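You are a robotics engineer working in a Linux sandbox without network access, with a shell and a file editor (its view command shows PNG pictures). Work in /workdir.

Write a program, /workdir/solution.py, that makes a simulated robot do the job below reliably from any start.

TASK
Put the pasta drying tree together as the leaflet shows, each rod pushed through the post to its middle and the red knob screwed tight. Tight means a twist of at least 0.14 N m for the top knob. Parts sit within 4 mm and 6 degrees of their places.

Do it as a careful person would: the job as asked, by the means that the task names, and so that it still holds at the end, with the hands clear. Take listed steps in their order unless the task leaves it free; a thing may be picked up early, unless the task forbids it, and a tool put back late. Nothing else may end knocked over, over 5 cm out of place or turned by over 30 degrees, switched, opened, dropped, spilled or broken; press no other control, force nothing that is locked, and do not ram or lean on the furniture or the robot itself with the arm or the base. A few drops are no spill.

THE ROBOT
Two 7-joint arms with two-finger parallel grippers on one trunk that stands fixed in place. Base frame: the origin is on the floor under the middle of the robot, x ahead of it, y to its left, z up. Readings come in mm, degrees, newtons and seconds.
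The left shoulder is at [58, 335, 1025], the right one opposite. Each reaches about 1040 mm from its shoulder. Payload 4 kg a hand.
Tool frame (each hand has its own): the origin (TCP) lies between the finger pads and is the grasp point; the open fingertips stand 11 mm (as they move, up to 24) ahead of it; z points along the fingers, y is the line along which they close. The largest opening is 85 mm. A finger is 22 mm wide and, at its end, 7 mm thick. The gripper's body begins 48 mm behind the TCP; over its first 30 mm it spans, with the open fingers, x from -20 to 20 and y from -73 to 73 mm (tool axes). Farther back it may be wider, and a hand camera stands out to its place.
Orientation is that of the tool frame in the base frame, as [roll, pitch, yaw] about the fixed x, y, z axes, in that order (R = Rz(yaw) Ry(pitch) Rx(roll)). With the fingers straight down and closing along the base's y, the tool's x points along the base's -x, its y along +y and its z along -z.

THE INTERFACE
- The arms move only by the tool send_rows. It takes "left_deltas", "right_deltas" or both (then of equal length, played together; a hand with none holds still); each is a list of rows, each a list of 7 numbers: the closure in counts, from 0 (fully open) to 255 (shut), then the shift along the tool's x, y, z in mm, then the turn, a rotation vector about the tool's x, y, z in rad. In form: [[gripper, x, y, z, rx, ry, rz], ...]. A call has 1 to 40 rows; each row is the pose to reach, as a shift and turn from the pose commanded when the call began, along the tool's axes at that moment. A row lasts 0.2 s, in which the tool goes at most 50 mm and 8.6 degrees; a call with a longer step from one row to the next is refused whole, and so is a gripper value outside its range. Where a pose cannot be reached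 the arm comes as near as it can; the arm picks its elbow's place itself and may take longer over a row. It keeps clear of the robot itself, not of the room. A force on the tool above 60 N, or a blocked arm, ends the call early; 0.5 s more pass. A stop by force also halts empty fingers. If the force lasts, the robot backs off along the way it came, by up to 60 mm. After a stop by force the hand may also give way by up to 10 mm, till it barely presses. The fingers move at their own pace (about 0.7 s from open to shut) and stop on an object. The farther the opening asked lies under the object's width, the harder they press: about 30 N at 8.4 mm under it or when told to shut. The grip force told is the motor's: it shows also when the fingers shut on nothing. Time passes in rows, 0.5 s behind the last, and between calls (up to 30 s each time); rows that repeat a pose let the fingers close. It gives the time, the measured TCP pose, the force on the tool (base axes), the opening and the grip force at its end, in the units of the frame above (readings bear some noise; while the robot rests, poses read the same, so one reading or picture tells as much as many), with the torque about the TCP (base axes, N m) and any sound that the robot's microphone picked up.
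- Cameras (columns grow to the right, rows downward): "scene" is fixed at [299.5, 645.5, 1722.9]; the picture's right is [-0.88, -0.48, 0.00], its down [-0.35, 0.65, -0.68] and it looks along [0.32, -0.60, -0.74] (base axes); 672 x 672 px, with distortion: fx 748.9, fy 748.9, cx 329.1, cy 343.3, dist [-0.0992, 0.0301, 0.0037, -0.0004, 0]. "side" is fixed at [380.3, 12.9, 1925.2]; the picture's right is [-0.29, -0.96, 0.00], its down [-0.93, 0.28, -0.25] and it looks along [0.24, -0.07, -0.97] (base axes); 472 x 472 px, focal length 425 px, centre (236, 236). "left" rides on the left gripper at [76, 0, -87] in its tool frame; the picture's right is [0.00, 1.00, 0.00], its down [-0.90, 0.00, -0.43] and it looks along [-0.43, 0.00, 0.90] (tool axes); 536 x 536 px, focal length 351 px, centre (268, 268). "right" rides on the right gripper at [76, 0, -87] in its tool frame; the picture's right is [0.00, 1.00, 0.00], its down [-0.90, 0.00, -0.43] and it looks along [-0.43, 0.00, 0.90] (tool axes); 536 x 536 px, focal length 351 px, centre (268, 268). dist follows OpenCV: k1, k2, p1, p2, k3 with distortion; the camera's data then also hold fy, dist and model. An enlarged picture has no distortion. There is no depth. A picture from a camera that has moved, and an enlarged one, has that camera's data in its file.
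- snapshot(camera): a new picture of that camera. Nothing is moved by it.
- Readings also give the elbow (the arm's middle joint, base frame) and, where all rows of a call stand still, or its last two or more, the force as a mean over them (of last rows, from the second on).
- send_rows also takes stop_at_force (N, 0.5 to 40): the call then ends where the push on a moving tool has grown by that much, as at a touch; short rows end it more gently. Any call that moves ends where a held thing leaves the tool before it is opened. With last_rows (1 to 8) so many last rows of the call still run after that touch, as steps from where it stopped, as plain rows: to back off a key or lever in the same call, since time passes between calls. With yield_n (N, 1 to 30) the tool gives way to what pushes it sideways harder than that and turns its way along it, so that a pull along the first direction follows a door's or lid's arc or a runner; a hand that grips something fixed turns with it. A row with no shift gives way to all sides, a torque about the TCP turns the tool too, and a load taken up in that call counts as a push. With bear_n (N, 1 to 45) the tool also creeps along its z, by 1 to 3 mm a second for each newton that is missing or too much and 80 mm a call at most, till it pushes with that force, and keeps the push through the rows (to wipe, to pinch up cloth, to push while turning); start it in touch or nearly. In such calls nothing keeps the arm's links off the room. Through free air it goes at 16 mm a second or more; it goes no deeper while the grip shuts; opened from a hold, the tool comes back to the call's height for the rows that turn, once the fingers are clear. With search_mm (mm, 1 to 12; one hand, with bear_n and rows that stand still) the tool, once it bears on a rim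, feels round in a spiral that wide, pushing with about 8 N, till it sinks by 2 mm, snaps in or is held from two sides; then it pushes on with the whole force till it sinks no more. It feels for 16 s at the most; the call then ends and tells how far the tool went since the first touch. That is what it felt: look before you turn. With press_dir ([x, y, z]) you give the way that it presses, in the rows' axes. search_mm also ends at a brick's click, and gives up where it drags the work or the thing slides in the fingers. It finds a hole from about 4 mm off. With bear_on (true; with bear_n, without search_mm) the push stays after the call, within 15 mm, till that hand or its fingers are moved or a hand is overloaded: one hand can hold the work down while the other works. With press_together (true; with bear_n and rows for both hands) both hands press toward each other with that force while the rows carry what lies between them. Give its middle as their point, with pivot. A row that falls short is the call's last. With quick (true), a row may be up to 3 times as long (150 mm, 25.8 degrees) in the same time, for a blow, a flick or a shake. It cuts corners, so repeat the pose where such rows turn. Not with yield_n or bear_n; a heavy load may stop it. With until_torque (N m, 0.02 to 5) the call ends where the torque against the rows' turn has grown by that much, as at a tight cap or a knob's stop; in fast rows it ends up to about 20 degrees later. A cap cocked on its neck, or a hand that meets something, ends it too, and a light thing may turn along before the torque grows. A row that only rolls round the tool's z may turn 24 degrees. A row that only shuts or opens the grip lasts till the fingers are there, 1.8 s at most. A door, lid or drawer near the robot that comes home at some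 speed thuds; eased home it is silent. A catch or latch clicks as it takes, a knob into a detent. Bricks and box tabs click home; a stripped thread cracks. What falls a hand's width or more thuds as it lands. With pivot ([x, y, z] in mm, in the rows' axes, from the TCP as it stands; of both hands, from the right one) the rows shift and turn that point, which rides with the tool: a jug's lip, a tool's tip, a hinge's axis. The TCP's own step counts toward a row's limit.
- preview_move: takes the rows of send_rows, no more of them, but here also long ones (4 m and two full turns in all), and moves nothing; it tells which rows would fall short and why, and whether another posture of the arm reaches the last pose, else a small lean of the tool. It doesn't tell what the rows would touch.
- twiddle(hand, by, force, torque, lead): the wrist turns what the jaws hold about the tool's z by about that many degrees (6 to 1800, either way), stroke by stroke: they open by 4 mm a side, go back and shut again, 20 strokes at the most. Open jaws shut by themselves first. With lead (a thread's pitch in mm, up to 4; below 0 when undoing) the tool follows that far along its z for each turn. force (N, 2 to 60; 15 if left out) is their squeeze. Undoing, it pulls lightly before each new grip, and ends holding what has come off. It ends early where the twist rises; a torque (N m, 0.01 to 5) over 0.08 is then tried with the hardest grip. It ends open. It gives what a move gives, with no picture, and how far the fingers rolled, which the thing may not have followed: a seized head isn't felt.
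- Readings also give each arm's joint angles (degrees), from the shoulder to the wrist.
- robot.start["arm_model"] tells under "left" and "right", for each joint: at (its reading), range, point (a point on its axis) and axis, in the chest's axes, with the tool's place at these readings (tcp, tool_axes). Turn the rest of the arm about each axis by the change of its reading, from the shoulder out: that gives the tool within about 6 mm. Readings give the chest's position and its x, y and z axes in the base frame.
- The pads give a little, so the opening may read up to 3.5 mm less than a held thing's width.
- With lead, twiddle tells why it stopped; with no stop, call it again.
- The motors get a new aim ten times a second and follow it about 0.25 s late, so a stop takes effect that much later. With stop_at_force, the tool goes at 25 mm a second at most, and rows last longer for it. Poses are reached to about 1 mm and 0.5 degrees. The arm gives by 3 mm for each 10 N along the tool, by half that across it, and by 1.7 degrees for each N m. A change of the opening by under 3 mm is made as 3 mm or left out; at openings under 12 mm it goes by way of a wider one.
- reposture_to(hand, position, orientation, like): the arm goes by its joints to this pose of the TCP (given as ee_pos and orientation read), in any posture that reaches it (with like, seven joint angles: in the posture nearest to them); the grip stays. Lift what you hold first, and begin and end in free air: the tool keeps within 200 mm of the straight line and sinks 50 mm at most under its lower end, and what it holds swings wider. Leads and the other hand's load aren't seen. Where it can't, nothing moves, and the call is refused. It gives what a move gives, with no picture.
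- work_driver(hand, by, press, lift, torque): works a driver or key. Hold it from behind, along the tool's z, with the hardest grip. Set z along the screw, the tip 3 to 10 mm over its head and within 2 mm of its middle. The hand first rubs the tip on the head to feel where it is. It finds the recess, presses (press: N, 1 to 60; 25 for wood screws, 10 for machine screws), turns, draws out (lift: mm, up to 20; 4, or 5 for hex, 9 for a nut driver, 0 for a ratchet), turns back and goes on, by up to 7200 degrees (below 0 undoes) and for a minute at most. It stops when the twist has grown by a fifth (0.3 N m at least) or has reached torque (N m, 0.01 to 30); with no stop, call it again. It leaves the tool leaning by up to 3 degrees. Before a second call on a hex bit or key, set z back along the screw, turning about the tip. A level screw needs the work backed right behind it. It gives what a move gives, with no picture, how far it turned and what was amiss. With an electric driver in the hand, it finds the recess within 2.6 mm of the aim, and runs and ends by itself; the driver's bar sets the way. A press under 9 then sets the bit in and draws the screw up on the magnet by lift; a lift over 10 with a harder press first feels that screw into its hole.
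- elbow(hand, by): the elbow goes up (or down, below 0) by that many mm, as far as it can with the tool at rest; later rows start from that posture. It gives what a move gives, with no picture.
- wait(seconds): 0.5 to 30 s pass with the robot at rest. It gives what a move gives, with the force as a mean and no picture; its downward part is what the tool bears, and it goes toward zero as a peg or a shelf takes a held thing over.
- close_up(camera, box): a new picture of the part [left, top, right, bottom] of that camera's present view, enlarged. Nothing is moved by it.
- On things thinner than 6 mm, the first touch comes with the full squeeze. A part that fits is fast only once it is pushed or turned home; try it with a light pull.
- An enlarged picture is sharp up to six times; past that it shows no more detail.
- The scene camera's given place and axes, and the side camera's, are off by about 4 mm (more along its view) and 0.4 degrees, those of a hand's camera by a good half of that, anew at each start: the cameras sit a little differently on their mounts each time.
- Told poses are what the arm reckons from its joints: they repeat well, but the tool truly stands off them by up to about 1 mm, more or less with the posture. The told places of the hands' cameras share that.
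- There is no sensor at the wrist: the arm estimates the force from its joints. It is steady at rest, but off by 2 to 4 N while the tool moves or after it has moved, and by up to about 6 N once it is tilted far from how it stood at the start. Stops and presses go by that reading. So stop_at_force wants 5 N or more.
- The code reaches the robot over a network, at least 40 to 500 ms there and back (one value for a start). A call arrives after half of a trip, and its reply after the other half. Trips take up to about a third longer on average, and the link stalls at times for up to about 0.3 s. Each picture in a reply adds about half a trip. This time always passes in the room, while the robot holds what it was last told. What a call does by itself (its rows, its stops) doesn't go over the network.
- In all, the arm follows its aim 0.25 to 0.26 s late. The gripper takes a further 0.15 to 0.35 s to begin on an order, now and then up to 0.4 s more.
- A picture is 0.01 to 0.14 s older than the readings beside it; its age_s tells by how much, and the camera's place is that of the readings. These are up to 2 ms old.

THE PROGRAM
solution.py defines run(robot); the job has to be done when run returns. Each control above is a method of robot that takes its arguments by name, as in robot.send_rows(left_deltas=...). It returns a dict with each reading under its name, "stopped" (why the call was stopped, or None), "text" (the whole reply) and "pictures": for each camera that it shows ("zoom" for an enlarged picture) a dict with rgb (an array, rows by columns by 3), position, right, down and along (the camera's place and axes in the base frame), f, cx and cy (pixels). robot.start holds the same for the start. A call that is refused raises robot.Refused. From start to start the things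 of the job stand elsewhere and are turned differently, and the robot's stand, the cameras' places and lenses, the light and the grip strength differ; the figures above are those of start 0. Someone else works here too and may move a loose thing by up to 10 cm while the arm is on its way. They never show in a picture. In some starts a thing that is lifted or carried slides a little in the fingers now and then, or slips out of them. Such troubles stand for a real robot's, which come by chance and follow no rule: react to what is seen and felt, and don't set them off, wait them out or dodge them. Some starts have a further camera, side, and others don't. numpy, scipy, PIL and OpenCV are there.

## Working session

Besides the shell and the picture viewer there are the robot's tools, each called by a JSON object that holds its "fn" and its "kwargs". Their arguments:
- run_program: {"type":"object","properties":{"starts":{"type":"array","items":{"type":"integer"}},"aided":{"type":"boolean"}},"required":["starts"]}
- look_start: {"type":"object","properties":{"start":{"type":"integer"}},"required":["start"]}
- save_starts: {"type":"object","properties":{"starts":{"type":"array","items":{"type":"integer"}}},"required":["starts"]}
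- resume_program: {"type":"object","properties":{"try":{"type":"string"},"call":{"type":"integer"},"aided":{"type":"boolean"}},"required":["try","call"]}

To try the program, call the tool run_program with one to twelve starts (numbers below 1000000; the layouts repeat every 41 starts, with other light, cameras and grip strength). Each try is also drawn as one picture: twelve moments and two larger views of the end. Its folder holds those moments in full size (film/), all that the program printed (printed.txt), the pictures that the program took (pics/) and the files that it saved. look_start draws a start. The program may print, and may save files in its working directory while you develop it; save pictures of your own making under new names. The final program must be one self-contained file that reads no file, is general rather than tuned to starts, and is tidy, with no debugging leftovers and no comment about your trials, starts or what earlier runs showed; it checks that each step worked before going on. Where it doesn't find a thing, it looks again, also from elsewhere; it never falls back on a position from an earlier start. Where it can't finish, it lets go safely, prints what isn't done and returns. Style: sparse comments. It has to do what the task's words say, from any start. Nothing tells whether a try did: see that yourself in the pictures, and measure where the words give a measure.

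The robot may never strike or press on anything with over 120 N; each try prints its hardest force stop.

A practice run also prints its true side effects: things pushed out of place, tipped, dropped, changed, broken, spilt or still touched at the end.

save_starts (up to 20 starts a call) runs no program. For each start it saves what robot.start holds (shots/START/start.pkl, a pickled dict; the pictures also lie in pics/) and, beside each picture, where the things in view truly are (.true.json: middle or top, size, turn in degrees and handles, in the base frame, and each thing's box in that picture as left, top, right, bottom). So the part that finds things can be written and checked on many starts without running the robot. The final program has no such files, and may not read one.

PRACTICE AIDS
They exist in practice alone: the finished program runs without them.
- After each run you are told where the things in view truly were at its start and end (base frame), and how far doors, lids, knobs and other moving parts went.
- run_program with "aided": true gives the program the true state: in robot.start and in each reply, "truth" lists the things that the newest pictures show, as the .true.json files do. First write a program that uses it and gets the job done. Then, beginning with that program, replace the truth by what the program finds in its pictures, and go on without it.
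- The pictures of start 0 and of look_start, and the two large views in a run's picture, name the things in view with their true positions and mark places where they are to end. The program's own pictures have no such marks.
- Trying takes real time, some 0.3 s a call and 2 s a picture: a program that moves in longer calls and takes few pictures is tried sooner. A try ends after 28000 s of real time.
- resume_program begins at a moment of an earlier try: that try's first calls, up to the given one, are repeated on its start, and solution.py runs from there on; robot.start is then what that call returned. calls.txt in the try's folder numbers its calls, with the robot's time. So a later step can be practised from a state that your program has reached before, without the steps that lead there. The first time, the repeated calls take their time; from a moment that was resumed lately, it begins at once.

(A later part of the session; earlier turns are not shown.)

```bash
cd /workdir && cat src/c_arm.py src/d_vis.py
```

```text
# ---------------------------------------------------------------- arms

UPPER_ARM, FOREARM, HAND = 420.8, 314.4, 309.5
LIMITS = np.array([[-170, 170], [-121, 121], [-150, 150], [10, 140], [-140, 140], [-112, 112], [-168, 168]])
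SIGNS = {'left': np.array([-1, 1, 1, 1, 1, 1, 1]), 'right': np.array([1, 1, -1, 1, -1, 1, -1])}
CAMERA = pose((76, 0, -87), np.array([[0, 1, 0], [-.9026, 0, -.4305], [-.4305, 0, .9026]]).T)
WIDE = 85.0


def aim(target, course, elevation, distance, roll=0.0):
    """A tool pose whose camera looks down at a target, which shows a little above the picture's middle."""
    sight = stance(target, course, elevation)[:3, 2]
    T = stance(target - distance * sight, course, elevation + 11)
    return turned(frame(T[:3, 3], T[:3, 2], T[:3, 1]), sight, roll, T[:3, 3]) @ inv(CAMERA)


def link(a, b, radius):
    return block(frame(a, b - a), (-radius, -radius, 0), (radius, radius, np.linalg.norm(b - a)))


def hand_blocks(gap):
    tip, y, span = 24 - 13 * (gap / WIDE) ** 2, gap / 2, 62 + 13 * gap / WIDE
    boxes = [((-20, -span, -98), (20, span, -50)), ((-38, -38, -160), (38, 38, -85)),
             ((-57, -22, -120), (-35, 22, -80)), ((66, -14, -114), (97, 14, -82)),
             ((35, -50, -160), (80, 50, -138)), ((-50, -50, -360), (50, 50, -160))]
    for s in (-1, 1):
        boxes += [((-11, s * y, tip - 12), (11, s * (y + 8), tip)),
                  ((-11, s * y, tip - 48), (11, s * (y + 14), tip - 12)),
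                  ((-19, s * y, tip - 70), (19, s * (y + 32), tip - 48))]
    return [block(np.eye(4), a, b) for a, b in boxes]


def zyz(M):
    return np.stack([np.arctan2(M[:, 1, 2], M[:, 0, 2]), np.arccos(np.clip(M[:, 2, 2], -1, 1)),
                     np.arctan2(M[:, 2, 1], -M[:, 2, 0])], -1)


class Arm:
    def __init__(self, robot, name, readings):
        self.robot, self.name, self.readings = robot, name, readings
        self.side = 1 if name == 'left' else -1
        self.shoulder = np.array(readings['chest position']) + [60, 332 * self.side, 0]
        self.rest = stance([470, 470 * self.side, 1090], -15 * self.side, 55)
        self.goal, self.opening = self.pose, WIDE
        self.mount = np.eye(4)
        self.held = self.grip = self.source = self.exit = None

    def read(self, key):
        return np.array(self.readings[f'{self.name}_{key}'], float)

    @property
    def pose(self):
        return pose(self.read('ee_pos'), Rotation.from_euler('xyz', self.read('orientation'), degrees=True).as_matrix())

    @property
    def gap(self):
        return float(self.read('finger_gap'))

    def grips(self, part):
        return -4 < self.gap - part.width < 3

    def tool_at(self, joints):
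        angles = joints * SIGNS[self.name]
        upper = Rotation.from_euler('ZYZ', angles[:3], degrees=True).as_matrix()
        fore = upper @ turn(Y, angles[3])
        hand = fore @ Rotation.from_euler('ZYZ', angles[4:], degrees=True).as_matrix()
        return pose(self.shoulder + (UPPER_ARM * upper + FOREARM * fore + HAND * hand)[:, 2], hand * [-1, -1, 1])

    def postures(self, T):
        """Joint angles that reach T, and how comfortable each is (below 0: of no use)."""
        line = T[:3, 3] - HAND * T[:3, 2] - self.shoulder
        reach = np.linalg.norm(line)
        bend = (reach ** 2 - UPPER_ARM ** 2 - FOREARM ** 2) / (2 * UPPER_ARM * FOREARM)
        if abs(bend) >= 1:
            return np.zeros((1, 7)), np.array([-99.0])
        axis = line / reach
        top = unit(UP - axis[2] * axis)
        swivel = np.radians(np.arange(-120, 121, 6))[:, None]
        run = (UPPER_ARM ** 2 + reach ** 2 - FOREARM ** 2) / (2 * reach)
        elbow = run * axis + np.sqrt(UPPER_ARM ** 2 - run ** 2) * (
            np.cos(swivel) * top + np.sin(swivel) * np.cross(axis, top))
        upper, fore = elbow / UPPER_ARM, (line - elbow) / FOREARM
        hinge = unit(np.cross(upper, fore))
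        first = zyz(np.stack([np.cross(hinge, upper), hinge, upper], -1))
        wrist = zyz(np.stack([np.cross(hinge, fore), hinge, fore], 1) @ T[:3, :3] * [-1, -1, 1])
        joints = np.vstack([np.column_stack([first, np.full(len(first), np.arccos(bend)), w])
                            for w in (wrist, wrist * [1, -1, 1] + [np.pi, 0, np.pi])])
        joints = wrap(np.degrees(joints) * SIGNS[self.name])
        room = np.minimum(joints - LIMITS[:, 0], LIMITS[:, 1] - joints).min(1)
        return joints, np.minimum(room, np.tile(np.minimum(elbow[:, 2] + 100, elbow[:, 1] * self.side + 200), 2) / 5)

    def comfort(self, *poses):
        return min(self.postures(T)[1].max() for T in poses)

    def hand(self):
        """The hand's boxes in the tool's frame, with what it holds."""
        return hand_blocks(self.held.width) + self.held.blocks(self.grip) if self.held else hand_blocks(self.opening)

    def blocks(self):
        T = self.pose
        wrist, elbow = T[:3, 3] - HAND * T[:3, 2], self.read('elbow')
        return placed(T, hand_blocks(max(self.gap, 0))) + [link(elbow, wrist, 55), link(self.shoulder, elbow, 60)]

    def carrying(self, T):
        """The tool pose that brings the held part to T."""
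        return T @ inv(self.held.pose) @ self.goal

    def rows(self, poses):
        rows, last = [], np.zeros(3)
        for T in poses:
            twist = twist_between(self.goal, T)
            spin = np.radians(twist[3:])
            last = min(spin, spin - 2 * np.pi * unit(spin + 1e-12), key=lambda v: np.linalg.norm(v - last))
            rows.append([int(round(255 - 3 * self.opening)), *twist[:3].tolist(), *last.tolist()])
        return {self.name + '_deltas': rows}

    def note(self, reply, goal):
        self.readings.update(reply)
        self.goal = goal if goal is not None and not reply['stopped'] else self.pose
        if self.held and not self.grips(self.held):
            raise Trouble(f'the {self.held.name} slipped out of the {self.name} hand')
        if self.held:
            self.held.pose = self.pose @ self.grip
        return reply['stopped']

    def play(self, poses, **options):
        """Runs through the poses; returns why the arm was stopped, if it was."""
        for i in range(0, len(poses), 40):
            piece = poses[i:i + 40]
            stopped = self.note(self.robot.send_rows(**self.rows(piece), **options),
                                None if 'bear_n' in options else piece[-1])
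            if stopped:
                return stopped
        return None

    def go(self, *stops, step=45.0):
        stopped = self.play(between(self.goal, stops, min(step, 35) if self.held else step, 8, ease=True))
        if stopped or apart(self.pose, stops[-1])[0] > 10:
            raise Trouble(f"the {self.name} hand didn't get where it was sent ({stopped})")

    def feel(self, stop, force, step=4.0):
        return self.play(between(self.goal, [stop], step, 2), stop_at_force=force)

    def jaws(self, opening):
        self.opening = opening
        self.play([self.goal])

    def bend(self, joints):
        T = self.tool_at(joints)
        reply = self.robot.reposture_to(
            hand=self.name, position=T[:3, 3].tolist(), like=joints.tolist(),
            orientation=Rotation.from_matrix(T[:3, :3]).as_euler('xyz', degrees=True).tolist())
        if self.note(reply, T):
            raise Trouble(f"the {self.name} arm couldn't change its posture")

    def follows(self, stops):
        for step, angle in ((70, 15), (140, 30), (300, 60)):
            poses = between(self.goal, stops, step, angle)
            if len(poses) <= 40:
                return 'fall short' not in self.robot.preview_move(**self.rows(poses))['text']
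        return False
# ---------------------------------------------------------------- fitting outlines to pictures

class View:
    """A picture of a hand's camera, with the things that may hide others in it."""

    def __init__(self, picture, arm, things):
        self.rgb = np.asarray(picture['rgb'], np.float32)
        self.size = self.rgb.shape[0]
        self.lens = np.array([[picture['f'], 0, picture['cx'] - .5], [0, picture['f'], picture['cy'] - .5], [0, 0, 1]])
        self.arm, self.tool = arm, arm.pose
        self.seat = inv(self.tool) @ pose(picture['position'], np.column_stack(
            [picture['right'], picture['down'], picture['along']]))
        self.screens = [(thing, box) for thing in things for box in thing.blocks()]
        self.slopes = {}

    @property
    def camera(self):
        return self.tool @ self.arm.mount @ self.seat

    @property
    def eye(self):
        return self.camera[:3, 3]

    def project(self, points, camera=None):
        p = apply(inv(self.camera if camera is None else camera), points) @ self.lens.T
        return p[..., :2] / np.maximum(p[..., 2:], 1)

    def scale(self, points):
        return self.lens[0, 0] / np.maximum(apply(inv(self.camera), points)[..., 2], 20)

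    def ray(self, pixel):
        return unit(self.camera[:3, :3] @ inv(self.lens) @ np.r_[pixel, 1])

    def sees(self, part, points):
        uv = self.project(points)
        return ((uv > 3) & (uv < self.size - 4)).all(1) & unhidden(
            self.eye, points, [box for thing, box in self.screens if thing is not part])

    def normals(self, T, edges):
        way = self.project(apply(T, edges[:, :3] + edges[:, 3:])) - self.project(apply(T, edges[:, :3]))
        return unit(way + 1e-9)[:, ::-1] * [1, -1]

    def edges(self, part, T):
        """The points of a part's outline that are in sight, and the outline's normals in the picture."""
        edges = part.outline(apply(inv(T), self.eye))
        edges = edges[self.sees(part, apply(T, edges[:, :3]))]
        return edges[:, :3], self.normals(T, edges)

    def flat(self, T, half, step):
        """The picture laid out on the x-y plane of T."""
        n = 2 * int(half / step) + 1
        grid = np.array([[step, 0, -step * (n // 2)], [0, step, -step * (n // 2)], [0, 0, 0], [0, 0, 1]])
        return cv2.warpPerspective(self.rgb, self.lens @ (inv(self.camera) @ T @ grid)[:3], (n, n),
                                   flags=cv2.INTER_LINEAR | cv2.WARP_INVERSE_MAP)

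    def contrast(self, uv, normals, blur):
        """The size of the colour step across a line through each pixel."""
        blur = max(1.0, round(blur * 2) / 2)
        if blur not in self.slopes:
            soft = cv2.GaussianBlur(self.rgb, (0, 0), blur) * (blur * 1.45 / 8)
            self.slopes[blur] = cv2.Sobel(soft, -1, 1, 0), cv2.Sobel(soft, -1, 0, 1)
        uv, normals = uv.astype(np.float32), normals.astype(np.float32)
        gx, gy = (cv2.remap(g, uv, None, cv2.INTER_LINEAR) for g in self.slopes[blur])
        return np.linalg.norm(gx * normals[..., :1] + gy * normals[..., 1:], axis=-1)


def sweep(views, part, axes, *ranges, blur=1.0):
    """Tries every mix of (twist index, reach, step) about the axes, and leaves the part where it fits best."""
    twists = np.zeros((1, 6))
    for index, reach, step in ranges:
        values = np.arange(-int(reach / step), int(reach / step) + 1) * step
        twists = (twists[:, None] + values[:, None] * np.eye(6)[index]).reshape(-1, 6)
    turns = Rotation.from_rotvec(np.radians(twists[:, 3:])).as_matrix()
    local = inv(axes) @ part.pose
    score = -1e-4 * np.abs(twists).sum(1)
    for view in views:
        points, normals = view.edges(part, part.pose)
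        if len(points):
            soft = blur * np.median(view.scale(apply(part.pose, points)))
            for some in np.array_split(np.arange(len(twists)), len(twists) // 2000 + 1):
                moved = apply(local, points) @ turns[some].transpose(0, 2, 1) + twists[some, None, :3]
                step = view.contrast(view.project(moved, inv(axes) @ view.camera), normals, soft)
                score[some] += (step / (step + 25)).sum(1)
    part.pose = nudged(axes, twists[score.argmax()]) @ local


def slide(views, rod, reach):
    """Moves a rod along itself to where its sides are seen to end. Returns how clearly they do."""
    steps = np.arange(-reach, reach + .1, .5)
    score = -.001 * np.abs(steps)
    for view, end in itertools.product(views, (-1, 1)):
        outline = rod.outline(apply(inv(rod.pose), view.eye))
        tip = outline[(end * outline[:, 2] > 0) & (outline[:, 5] == 0)]
        across = ROD_RADIUS * tip[0, 3:]
        inner, outer = (np.vstack([stroke(s * across + end * (ROD_HALF + a) * UP, s * across + end * (ROD_HALF + b) * UP, 2, 0)
                                   for s in (-1, 1)]) for a, b in ((-16, -4), (2, 14)))
        for edges, weight in ((tip, .7), (inner, 1), (outer, -1)):
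            points = apply(rod.pose, edges[:, :3]) + steps[:, None, None] * rod.axis
            step = view.contrast(view.project(points), view.normals(rod.pose, edges), .7 * np.median(view.scale(points)))
            seen = view.sees(rod, points.reshape(-1, 3)).reshape(step.shape)
            score += weight * ((step / (step + 15) - .4) * seen).mean(1)
    if score.max() > .35:
        rod.pose = along(rod.pose, steps[score.argmax()])
    return score.max()


def match(view, part, T, reach):
    """Pairs outline points with the nearest clear edges. Returns the pairs and how many points were in sight."""
    points, normals = view.edges(part, T)
    if not len(points):
        return (points, normals, normals, np.zeros(0)), 0
    uv, scale = view.project(apply(T, points)), view.scale(apply(T, points))
    ticks = np.linspace(-1, 1, 41)
    span = (reach * scale + 1.5)[:, None]
    step = view.contrast(uv[:, None] + (span * ticks)[..., None] * normals[:, None], normals[:, None],
                         .3 * np.median(scale))
    step = cv2.GaussianBlur(step, (5, 1), 1)
    peaks = (step[:, 1:-1] >= step[:, :-2]) & (step[:, 1:-1] > step[:, 2:]) & (step[:, 1:-1] > 5)
    k = (peaks * step[:, 1:-1] * (1 - .7 * ticks[1:-1] ** 2)).argmax(1) + 1
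    a, b, c = (step[np.arange(len(k)), k + d] for d in (-1, 0, 1))
    offset = ticks[k] + .025 * (c - a) / np.maximum(2 * b - a - c, 1e-6)
    ok = peaks.any(1)
    found = uv + span * offset[:, None] * normals
    return (points[ok], normals[ok], found[ok], scale[ok]), len(points)


def misses(view, pairs, T, camera=None):
    points, normals, found, scale = pairs
    return ((view.project(apply(T, points), camera) - found) * normals).sum(1) / scale


def share(view, part, T):
    """How much of a part's outline lies on edges in a picture."""
    pairs, total = match(view, part, T, 1.2)
    return (np.abs(misses(view, pairs, T)) < .5 + .4 / pairs[3]).sum() / max(total, 30)


def solve(residuals, x, noise):
    """Robust least squares; each unknown is counted in units of how far it may be off."""
    r = residuals(x)
    J = np.column_stack([(residuals(x + .01 * e) - r) / .01 for e in np.eye(len(x))])
    step = np.zeros(len(x))
    for _ in range(12):
        weight = .25 / (noise ** 2 + (r + J @ step) ** 2)
        step = -np.linalg.solve(J.T * weight @ J + np.eye(len(x)), J.T * weight @ r + x)
    return x + step


def polish(views, *fits, slack=0.0, reaches=(2.5, 1.5, 1.0)):
    """Fits each (part, axes, spread in mm and degrees) to the edges; a camera may stand off its told place by
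    the slack. Returns the shares that fit, by part and view."""
    spread = np.concatenate([fit[2] for fit in fits] + [[slack] * 3] * len(views))
    basis = np.diag(spread)[np.flatnonzero(spread)]
    starts = [inv(axes) @ part.pose for part, axes, _ in fits]

    def poses(x):
        return [nudged(fit[1], twist) @ start
                for fit, start, twist in zip(fits, starts, (x @ basis)[:6 * len(fits)].reshape(-1, 6))]

    def sights(x):
        return [(view, fit[0], shifted(T, shift)) for fit, T in zip(fits, poses(x))
                for view, shift in zip(views, (x @ basis)[6 * len(fits):].reshape(-1, 3))]

    def residuals(x):
        return np.concatenate([misses(view, pairs, T) for (view, _, T), pairs in zip(sights(x), found)])
    x = np.zeros(len(basis))
    for reach in reaches:
        found = [match(*sight, reach)[0] for sight in sights(x)]
        x = solve(residuals, x, reach / 3)
    for fit, T in zip(fits, poses(x)):
        fit[0].pose = T
    return np.reshape([share(*sight) for sight in sights(x)], (len(fits), -1))


def refit(views, part, reach, swing):
    """Follows a resting part that may have shifted or turned a little. Returns the share that fits in each view."""
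    sweep(views, part, pose(part.middle), (0, reach, 1.5), (1, reach, 1.5), (5, swing, .75), blur=1.5)
    return polish(views, (part, pose(part.middle), (3, 3, 0, 0, 0, min(swing, 2))), slack=1)[0]


def calibrate(views, foot):
    """Finds how a hand's camera truly sits, and where the foot is, from that camera's views of it."""
    arm = views[0].arm
    spread = np.r_[2.5, 2.5, 2.5, .3, .3, .3, 5, 5, .7, 2, [.35] * 3 * len(views)]

    def unpack(x):
        x = x * spread
        T = nudged(foot.pose, np.r_[x[6:9], 0, 0, x[9]])
        return nudged(CAMERA, x[:6]) @ inv(CAMERA), T, [shifted(T, slack) for slack in x[10:].reshape(-1, 3)]

    def residuals(x):
        mount, _, places = unpack(x)
        return np.concatenate([misses(view, pairs, T, view.tool @ mount @ view.seat)
                               for view, pairs, T in zip(views, found, places)])
    x, seen = np.zeros(len(spread)), []
    for view in views:
        guess = Foot(foot.pose)
        sweep([view], guess, guess.pose, (0, 14, 1), (1, 14, 1), (2, 6, 2))
        polish([view], (guess, guess.pose, (5, 5, 3, .5, .5, 2)))
        seen.append(guess.pose)
    for noise in (1.0, .4, .3):
        found = [match(view, foot, T, 1.2)[0] for view, T in zip(views, seen)]
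        x = solve(residuals, x, noise)
        arm.mount, place, seen = unpack(x)
    if min(share(view, foot, T) for view, T in zip(views, seen)) < .55:
        arm.mount = np.eye(4)
        raise Trouble(f"the {arm.name} camera's views of the foot don't agree")
    foot.pose = pose(np.r_[place[:2, 3], foot.pose[2, 3]], place[:3, :3])
```

```bash
cd /workdir && cat src/e_find.py src/f_scene.py
```

```text
# ---------------------------------------------------------------- finding the parts

def mean_over(image, length, width):
    return cv2.blur(image, (2 * int(length / 4) + 1, 2 * int(width / 4) + 1))


def slid(image, dx, dy):
    return np.roll(image, (-int(round(dy / 2)), -int(round(dx / 2))), (0, 1))


def scan(view, height, angles, respond, count, gap, fan=25):
    """The best places and courses for a pattern in a level plane, at 2 mm a pixel."""
    sight = view.ray(np.array([.5, .3]) * view.size)
    centre = view.eye + sight * (height - view.eye[2]) / sight[2]
    hits = []
    for angle in angles:
        T = pose(centre, turn(UP, angle))
        score = respond(view.flat(T, 490, 2.0))[85:-85, 85:-85].copy()
        for _ in range(count):
            v, u = np.unravel_index(score.argmax(), score.shape)
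            hits.append((score[v, u], T @ pose(np.r_[2.0 * (np.array([u, v]) - len(score) // 2), 0])))
            score[max(v - gap[1] // 2, 0):v + gap[1] // 2 + 1, max(u - gap[0] // 2, 0):u + gap[0] // 2 + 1] = -9
    best = []
    for score, T in sorted(hits, key=lambda hit: -hit[0]):
        if score > 0 and len(best) < count and not any(
                (np.abs(t[:2]) < gap).all() and abs(wrap(t[5], 180)) <= fan
                for t in (twist_between(B, T) for _, B in best)):
            best.append((score, T))
    return best


def foot_response(image):
    white = np.log(image.min(2) + 20)
    inside, outside = mean_over(white, 130, 18), mean_over(white, 110, 8)
    inner, outer = mean_over(white, 18, 130), mean_over(white, 8, 110)
    rims = [slid(inside, 0, s * 66) for s in (-1, 1)] + [slid(inner, s * 66, 0) for s in (-1, 1)]
    beyond = [slid(outside, 0, s * 90) for s in (-1, 1)] + [slid(outer, s * 90, 0) for s in (-1, 1)]
    darkest = np.min(rims, 0)
    return np.tanh(darkest - np.array(beyond)).mean(0) + .5 * np.tanh(darkest - mean_over(white, 24, 24))


def hole_response(image):
    core = mean_over(np.log(image[..., 0] + 20), 5, 5)
    around = np.min([slid(core, 10 * x, 10 * y) for x, y in ((1, 0), (-1, 0), (0, 1), (0, -1))], 0)
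    wood = mean_over((image[..., 0] - image[..., 2]) / (image[..., 0] + 20), 200, 20)
    dark = cv2.dilate(np.minimum(around - core, .5), np.ones((3, 3)))
    row = [slid(dark, x, 0) for x in (-60, -20, 20, 60)]
    return (np.sum(row, 0) - np.max(row, 0)) / 3 * (wood > .08)


def rod_response(image):
    red, green, blue = image.transpose(2, 0, 1)
    ridges = []
    for shade, lead in ((np.log(red + green + 40), 1.0), (2 * (red - blue) / (red + 30), 1.7)):
        core = mean_over(shade, 9, 5)
        ridges.append(core - lead * np.maximum(slid(core, 0, 9), slid(core, 0, -9)))
    ridge = np.clip(np.maximum(*ridges) / .2, 0, 1) * (red > blue + 6)
    beyond = mean_over(ridge, 20, 1)
    return mean_over(ridge, 276, 1) - .1 * (slid(beyond, 156, 0) + slid(beyond, -156, 0))


def board_response(image):
    wood = np.clip((image[..., 0] - image[..., 2]) / (image[..., 0] + 20) / .25, 0, 1)
    a, b = BOARD_HALF
    long, short = mean_over(wood, 1.8 * a, 10), mean_over(wood, 10, 1.8 * b)
    steps = [slid(long, 0, s * (b - 8)) - slid(long, 0, s * (b + 12)) for s in (-1, 1)]
    steps += [slid(short, s * (a - 8), 0) - slid(short, s * (a + 12), 0) for s in (-1, 1)]
    return np.mean(steps, 0) * mean_over(wood, 1.8 * a, 1.8 * b)


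def shown_twice(shares, least=.5):
    return np.sort(shares)[-2] > least


def find_foot(views):
    fits = []
    for view in views:
        for _, T in scan(view, TABLE + FOOT_HEIGHT, range(0, 90, 10), foot_response, 2, (60, 60), 90):
            foot = Foot(T)
            sweep([view], foot, T, (0, 12, 2), (1, 12, 2), (5, 24, 1.5), blur=2)
            if share(view, foot, foot.pose) > .25:
                sweep(views, foot, foot.pose, (0, 8, 2), (1, 8, 2), blur=2)
                shares = polish(views, (foot, foot.pose, (5, 5, 0, 0, 0, 3)), slack=3)[0]
                if shown_twice(shares):
                    fits.append((shares.sum(), foot))
    return max(fits, key=lambda fit: fit[0], default=(0, None))[1]


def find_boards(views, foot):
    hits = [hit for view in views
            for hit in scan(view, TABLE + BOARD_HEIGHT, range(0, 180, 4), board_response, 2, (150, 150), 90)]
    boards = []
    for score, T in sorted(hits, key=lambda hit: -hit[0]):
        if score > .4 and len(boards) < 2 and all(apart(T, board.pose)[0] > 220 for board in boards):
            cradle_side = np.sign(T[:3, 1] @ (T[:3, 3] - foot.middle))
            boards.append(Board(frame(T[:3, 3], UP, cradle_side * T[:3, 0])))
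            refit(views, boards[-1], 15, 3)
    return boards


def lying_fits(views, kind, T):
    """Fits for a rod or the post that was guessed from the first view: level on each surface, then at any slant."""
    eye = views[0].eye
    for level in kind.levels[::-1]:
        bar = kind(T)
        bar.pose = shifted(T, (bar.middle - eye) * (TABLE + level + kind.width / 2 - T[2, 3]) / (T[2, 3] - eye[2]))
        sweep(views[:1], bar, frame(bar.middle, bar.axis), (1, 5, 1), (2, 12, 1), (3, 2, .25))
        yield bar, refit(views, bar, 3, 1)
    bar = kind(T)

    def axes():
        return frame(bar.middle, bar.axis, eye - bar.middle)
    sweep(views[:1], bar, axes(), (1, 6, 1), (3, 3, .3))
    sweep(views, bar, axes(), (0, 42, 2), (4, 20, .8), blur=1.5)
    sweep(views, bar, axes(), (2, 30, .7))
    shares = polish(views, (bar, axes(), (3, 3, 3, 1.5, 1.5, 4 * (kind is Post))), slack=.5)[0]
    if bar.corners()[:, 2].min() > TABLE - 8:
        yield bar, shares


def ridge(view, rod):
    """How much a rod's place in a picture looks like a rod."""
    across = np.cross(view.eye - rod.middle, rod.axis)
    image = view.flat(frame(rod.middle, np.cross(rod.axis, across), rod.axis), 170, 2.0)
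    return rod_response(image)[84:87, 85].max()


def same_line(view, rod, other):
    normal = unit(np.cross(other.axis, other.middle - view.eye))
    ends = apply(rod.pose, [-100 * UP, 100 * UP])
    return np.abs((ends - view.eye) @ normal).max() < 9 and np.linalg.norm(rod.middle - other.middle) < 150


def find_rods(views, fitted, heights):
    """Rods other than the fitted ones, the clearest first."""
    fits = []
    for height, k in itertools.product(heights, range(len(views))):
        order = views[k:] + views[:k]
        for score, T in scan(order[0], height, range(0, 180, 2), rod_response, 12, (140, 8)):
            guess = Rod(frame(T[:3, 3], T[:3, 0]))
            known = fitted + [rod for clear, rod, _ in fits if clear > .93]
            if score < .45 or any(same_line(order[0], guess, rod) for rod in known):
                continue
            for rank, (rod, shares) in enumerate(lying_fits(order, Rod, guess.pose)):
                ridges = np.array([ridge(view, rod) for view in order]) * (shares > .35)
                best = np.argsort(ridges)[-2:]
                if ridges[best].min() > .62:
                    fits.append((ridges[best].mean() - .01 * rank ** 2, rod, [order[i] for i in best]))
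                if ridges[best].min() > .95 and shares[best].min() > .5:
                    break
    rods = []
    for clear, rod, best in sorted(fits, key=lambda fit: -fit[0]):
        if clear > .62 and not any(same_line(view, rod, known) for known in fitted + rods for view in best):
            rods.append(rod)
    return rods


def find_post(views):
    fits = []
    for k in range(len(views)):
        order = views[k:] + views[:k]
        for score, T in scan(order[0], TABLE + BOARD_HEIGHT + Post.width, range(0, 180, 3), hole_response, 2, (60, 12)):
            for way, odd in itertools.product((1, -1), (0, 1)) if score > .12 else ():
                lying = frame(T[:3, 3] - POST_HALF * UP, way * T[:3, 0])
                guess = nudged(lying, (0, 0, -np.mean(HOLES[odd::2]), 0, 0, 90 - 90 * odd))
                fits += [(np.sort(shares)[-3:].sum(), post) for post, shares in lying_fits(order, Post, guess)
                         if shown_twice(shares)]
        if k and fits:
            break
    return max(fits, key=lambda fit: fit[0], default=(0, None))[1]


def red_mask(view):
    red, rest = view.rgb[..., 0], view.rgb[..., 1:]
    mask = (red > 1.55 * rest.max(2) + 8) & (rest[..., 0] < 1.25 * rest[..., 1] + 12)
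    return cv2.morphologyEx(mask.astype(np.uint8), cv2.MORPH_CLOSE, np.ones((3, 3)))


def red_spots(views):
    """Places where two or more views show a red patch of the knob's size, the surest first."""
    blobs = []
    for view in views:
        _, _, stats, middles = cv2.connectedComponentsWithStats(red_mask(view))
        blobs.append([(middle, area) for middle, area in zip(middles[1:], stats[1:, cv2.CC_STAT_AREA]) if area > 40])

    def likeness(view, found, place):
        uv, radius = view.project(place), KNOB_RADIUS * view.scale(place)
        return max([1 - abs(np.log(area / np.pi / radius ** 2)) for middle, area in found
                    if np.linalg.norm(uv - middle) < .5 * radius] + [0])
    spots = []
    for (a, ours), (b, theirs) in itertools.combinations(zip(views, blobs), 2):
        for (p, _), (q, _) in itertools.product(ours, theirs):
            u, v = a.ray(p), b.ray(q)
            s, t = np.linalg.lstsq(np.column_stack([u, -v]), b.eye - a.eye, rcond=None)[0]
            place = (a.eye + s * u + b.eye + t * v) / 2
            if TABLE + 5 < place[2] < TABLE + 320:
                likes = [likeness(view, found, place) for view, found in zip(views, blobs)]
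                if shown_twice(likes, .1):
                    spots.append((sum(likes), place))
    return [place for _, place in sorted(spots, key=lambda spot: -spot[0])]


def centred(patch):
    rows, columns = np.nonzero(patch)
    return np.roll(patch, (60 - int(rows.mean() + .5), 60 - int(columns.mean() + .5)), (0, 1)) if len(rows) else patch


def orient_knob(views, place):
    """The knob at about a place, turned as close views show it."""
    axes = np.array([np.sqrt(1 - z * z) * heading(137.5 * i) + z * UP for i, z in enumerate(np.linspace(-1, 1, 300))])
    guesses = [Knob(along(frame(place, axis), -Knob.centre)) for axis in axes]
    overlap = np.zeros(len(guesses))
    for view in views:
        zoom, uv = 1.5 / view.scale(place), view.project(place)
        patch = cv2.warpAffine(red_mask(view), np.column_stack([zoom * np.eye(2), 60 - zoom * uv]), (120, 120))
        patch = centred(cv2.drawContours(patch, cv2.findContours(patch, cv2.RETR_EXTERNAL, cv2.CHAIN_APPROX_NONE)[0],
                                         -1, 1, cv2.FILLED))
        for i, guess in enumerate(guesses):
            drawn = np.zeros_like(patch)
            for rims in Knob.rims:
                points = (view.project(apply(guess.pose, rims[::2])) - uv) * zoom + 60
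                cv2.fillConvexPoly(drawn, cv2.convexHull(np.int32(16 * points)), 1, shift=4)
            drawn = centred(drawn)
            overlap[i] += (drawn & patch).sum() / (drawn | patch).sum()
    tries = [guesses[0], guesses[-1]]
    for _ in range(5):
        tries.append(Knob(guesses[overlap.argmax()].pose))
        overlap[axes @ tries[-1].axis > .85] = 0
    fits = []
    for knob in tries:
        sweep(views, knob, pose(place), (0, 9, 1.5), (1, 9, 1.5), (2, 9, 1.5), blur=1.2)
        shares = polish(views, (knob, along(knob.pose, knob.centre), (4, 4, 4, 12, 12, 0)), slack=1,
                        reaches=(3, 2.5, 1.5, 1))[0]
        if shown_twice(shares, .55):
            fits.append((shares.sum(), knob))
    return max(fits, key=lambda fit: fit[0], default=(0, None))[1]
# ---------------------------------------------------------------- moving among the things

MARGIN, STANDOFF = 25.0, 80.0
Plan = namedtuple('Plan', 'cost arm part hold grip pick place lead')


def shifts(side):
    return [np.array([-back, out * side, up], float)
            for up, back, out in itertools.product((0, 50, 130, 260), (0, 110, 220), (0, 130))]


def detours(start, goal, side):
    """Routes as lists of stops, the shortest first."""
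    middle = nudged(start, twist_between(start, goal) / 2)
    routes = [(0, [goal])]
    for shift in shifts(side)[1:]:
        a, m, b = (shifted(T, shift) for T in (start, middle, goal))
        for stops in ([a, b, goal], [m, goal], [a, goal], [b, goal]):
            legs = np.diff([T[:3, 3] for T in [start] + stops], axis=0)
            routes.append((np.linalg.norm(legs, axis=1).sum() + 40 * len(stops) - shift[0], stops))
    return [stops for _, stops in sorted(routes, key=lambda route: route[0])]


class Scene:
    """What is known to stand where, and how the hands move and look among it."""

    def __init__(self, robot):
        self.robot = robot
        readings = dict(robot.start)
        self.arms = [Arm(robot, name, readings) for name in ('left', 'right')]
        self.foot = self.post = self.knob = None
        self.boards, self.loose, self.fitted = [], [], []
        self.table = block(pose(), (300, -1500, 0), (1600, 1500, TABLE))
        self.unseen = [block(pose(), (300, -1500, 0), (1600, 1500, TABLE + 80))]

    def other(self, arm):
        return self.arms[arm is self.arms[0]]

    def parts(self):
        return [part for part in (self.foot, self.post, self.knob, *self.loose, *self.fitted) if part]

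    def obstacles(self, *skip):
        return [self.table] + self.unseen + [
            box for thing in self.boards + self.parts() if thing not in skip for box in thing.blocks()]

    def around(self, arm):
        return self.obstacles(arm.held) + placed(np.eye(4), self.other(arm).blocks(), 15)

    def free(self, arm, poses, blocks, margin=MARGIN):
        """Whether a path keeps its distance; it may begin and end close to things."""
        room = clearance(poses, skin(arm.hand()), blocks)
        ramp = 3.0 * np.arange(len(poses))
        needed = np.minimum(margin, np.minimum(room[0] + ramp, max(room[-1], 4) + ramp[::-1]) - 1)
        return (room >= needed).all()

    def routes(self, arm, goal, blocks):
        for stops in detours(arm.goal, goal, arm.side):
            poses = [arm.goal] + between(arm.goal, stops, 20, 5)
            if arm.comfort(*stops) > 0 and self.free(arm, poses, blocks) and arm.comfort(*poses[::-3]) > -8:
                yield stops

    def travel(self, arm, goal, *then):
        """Takes a hand to a goal, in a posture from which it can go on through the further poses."""
        other = self.other(arm)
        for attempt in range(4):
            routes = self.routes(arm, goal, self.around(arm))
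            blocked = True
            for stops in itertools.islice(routes, 5):
                blocked = False
                if arm.follows(stops + list(then)):
                    return arm.go(*stops)
            if blocked and not attempt and not other.held and other.exit is None and apart(other.goal, other.rest)[0] > 5:
                self.make_way(other)
            elif not self.unwind(arm, goal):
                self.draw_back(arm)
        raise NoWay(f'the {arm.name} hand finds no way')

    def make_way(self, arm):
        for stops in itertools.islice(self.routes(arm, arm.rest, self.around(arm)), 5):
            if arm.follows(stops):
                return arm.go(*stops)
        return self.unwind(arm, arm.rest) or self.draw_back(arm)

    def draw_back(self, arm):
        for shift in sorted(shifts(arm.side)[1:], key=lambda shift: abs(np.linalg.norm(shift) - 200)):
            goal = shifted(arm.goal, shift)
            if self.free(arm, [arm.goal] + between(arm.goal, [goal], 20, 5), self.around(arm)) and arm.follows([goal]):
                return arm.go(goal)
        return None

    def unwind(self, arm, goal):
        """Goes by the joints into an easy posture near the goal, if there is room."""
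        now, blocks = arm.read('joint angles'), self.around(arm)
        for shift in shifts(arm.side):
            joints, comfort = arm.postures(shifted(goal, shift))
            best = (np.minimum(comfort, 25) - np.abs(joints[:, [2, 4, 6]]).sum(1) / 10).argmax()
            path = [arm.tool_at(q) for q in np.linspace(now, joints[best], 40)]
            if comfort[best] > 0 and self.free(arm, path, blocks, 45) and clearance(
                    path[-1:], skin(arm.hand()), blocks)[0] > 45:
                for q in np.linspace(now, joints[best], int(np.abs(joints[best] - now).max() / 50) + 2)[1:]:
                    arm.bend(q)
                return True
        return False

    def leave(self, arm):
        if arm.exit is not None:
            goal, arm.exit = arm.exit, None
            arm.go(goal, step=20)

    def look(self, arm, points=None, things=None):
        """A picture from a hand, enlarged to the points."""
        if points is None:
            picture = self.robot.snapshot(camera=arm.name)['pictures'][arm.name]
        else:
            lens = self.robot.start['pictures'][arm.name]
            size = len(lens['rgb'])
            seen = apply(inv(arm.pose @ CAMERA), points)
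            uv = np.clip(size / 2 + lens['f'] * seen[:, :2] / np.maximum(seen[:, 2:], 20), 0, size)
            half = np.clip(np.ptp(uv, axis=0).max() / 2 + 16, size / 12, size / 2 - 1)
            middle = np.clip((uv.min(0) + uv.max(0)) / 2, half + .5, size - half - .5)
            box = np.r_[middle - half, middle + half].tolist()
            picture = self.robot.close_up(camera=arm.name, box=box)['pictures']['zoom']
        return View(picture, arm, self.arms + (self.parts() if things is None else things))

    def watch(self, arm, points, course, elevation, distance, skip=(), keep_off=(), roll=0.0):
        """Brings a camera to where it sees the points, as nearly as it can from the given side."""
        arm.opening = WIDE
        other, hand = self.other(arm), skin(arm.hand())
        busy = placed(np.eye(4), other.blocks() + list(keep_off), 15) if other.held or keep_off else []
        screens = self.obstacles(*skip) + (other.blocks() if busy else [])
        options = []
        for swing, rise, back in itertools.product(range(-60, 61, 15), (0, -8, 12, 25), (0, 70)):
            T = aim(points.mean(0), course + swing, min(elevation + rise, 75), distance + back, roll)
            comfort = arm.comfort(T)
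            if comfort > 3 and clearance([T], hand, self.obstacles() + busy)[0] > MARGIN + 5:
                hidden = 1 - unhidden((T @ CAMERA)[:3, 3], points, screens).mean()
                options.append((abs(swing) + 1.5 * abs(rise) + back / 5 + 150 * hidden - min(comfort, 20), T))
        for _, T in sorted(options, key=lambda option: option[0])[:3]:
            try:
                return self.travel(arm, T)
            except NoWay:
                continue
        raise NoWay(f'the {arm.name} camera finds no place to look from')

    def usable(self, arm, hold, kind, frames, blocks, leads):
        """The tool poses at which an arm can have this hold on a part in one of the frames, with their costs."""
        hand, found = skin(hand_blocks(kind.opening)), []
        for (T, lead), spin in itertools.product(zip(frames, leads), kind.spins):
            tool = T @ gripping(hold, spin)
            if tool[2, 2] > .3 or abs(tool[2, 1]) > .55:
                continue
            path = [tool, shifted(tool, lead / 2), shifted(tool, lead), along(tool, -STANDOFF / 2), along(tool, -STANDOFF)]
            comfort = arm.comfort(*path[::2])
            if comfort > 0:
                room = clearance(path, hand, blocks, 12.0)
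                if room.min() > .5:
                    found.append((40 * abs(tool[2, 1]) - min(comfort, 25) - room.min(), inv(tool) @ T, tool, lead))
        return found

    def choose(self, parts, spots, leads, holds=None, extra=()):
        """Which arm takes which part how, so that it can bring it to one of the spots from its lead."""
        kind, plans = type(parts[0]), []
        for rank, hold in enumerate(holds or kind.holds):
            if plans and min(plan.cost for plan in plans) < 5 * rank - 60:
                break
            for arm in self.arms:
                places = self.usable(arm, hold, kind, spots, self.obstacles(*parts) + list(extra), leads)
                for part in parts if places else ():
                    picks = self.usable(arm, hold, kind, part.frames(), self.obstacles(part) + list(extra), [20 * UP] * 2)
                    plans += [Plan(5 * rank + a + b + np.dot(apart(pick, place), (.03, .1)),
                                   arm, part, hold, grip, pick, place, lead)
                              for a, grip, pick, _ in picks for b, _, place, lead in places]
        return min(plans, key=lambda plan: plan.cost, default=None)

    def grasp(self, plan):
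        """Looks at a part once more from close by, and closes the jaws on it."""
        arm, part = plan.arm, plan.part
        part.pose = before = plan.pick @ plan.grip
        arm.opening = part.opening
        self.travel(arm, along(plan.pick, -STANDOFF), plan.pick)
        if refit([self.look(arm, part.corners())], part, 12, 4 * (part is not self.knob))[0] < .4:
            raise Trouble(f"the {part.name} isn't where it was")
        if apart(before, part.pose)[0] > 10:
            raise Trouble(f'the {part.name} has moved')
        self.close_on(arm, part, part.pose @ inv(plan.grip), plan.hold.rise > 10)
        arm.source = part.pose

    def close_on(self, arm, part, tool, low=False):
        arm.exit = arm.goal
        arm.go(along(tool, -35))
        if arm.feel(tool, 8) or low and arm.feel(shifted(tool, -6 * UP), 6, 1):
            if apart(arm.pose, tool)[0] > 8:
                raise Trouble(f'the {arm.name} hand met something on its way to the {part.name}')
            arm.go(shifted(arm.goal, 1.5 * UP))
        arm.jaws(0)
        if not arm.grips(part):
            arm.jaws(part.opening)
            raise Trouble(f'the {arm.name} hand missed the {part.name}')
        arm.held, arm.grip = part, inv(arm.pose) @ part.pose

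    def bring(self, plan):
        """Takes the part and carries it to its lead."""
        arm = plan.arm
        self.grasp(plan)
        arm.exit = None
        arm.go(shifted(arm.goal, 20 * UP), step=12)
        self.travel(arm, shifted(plan.place, plan.lead), plan.place)
        arm.exit = arm.goal

    def release(self, arm):
        part, arm.held = arm.held, None
        arm.jaws(part.opening)
        arm.exit = along(arm.goal, -STANDOFF)
        self.leave(arm)

    def set_down(self, arm, tool):
        arm.go(shifted(tool, 18 * UP), step=15)
        arm.feel(shifted(tool, -1.5 * UP), 5, 3)
        self.release(arm)
```

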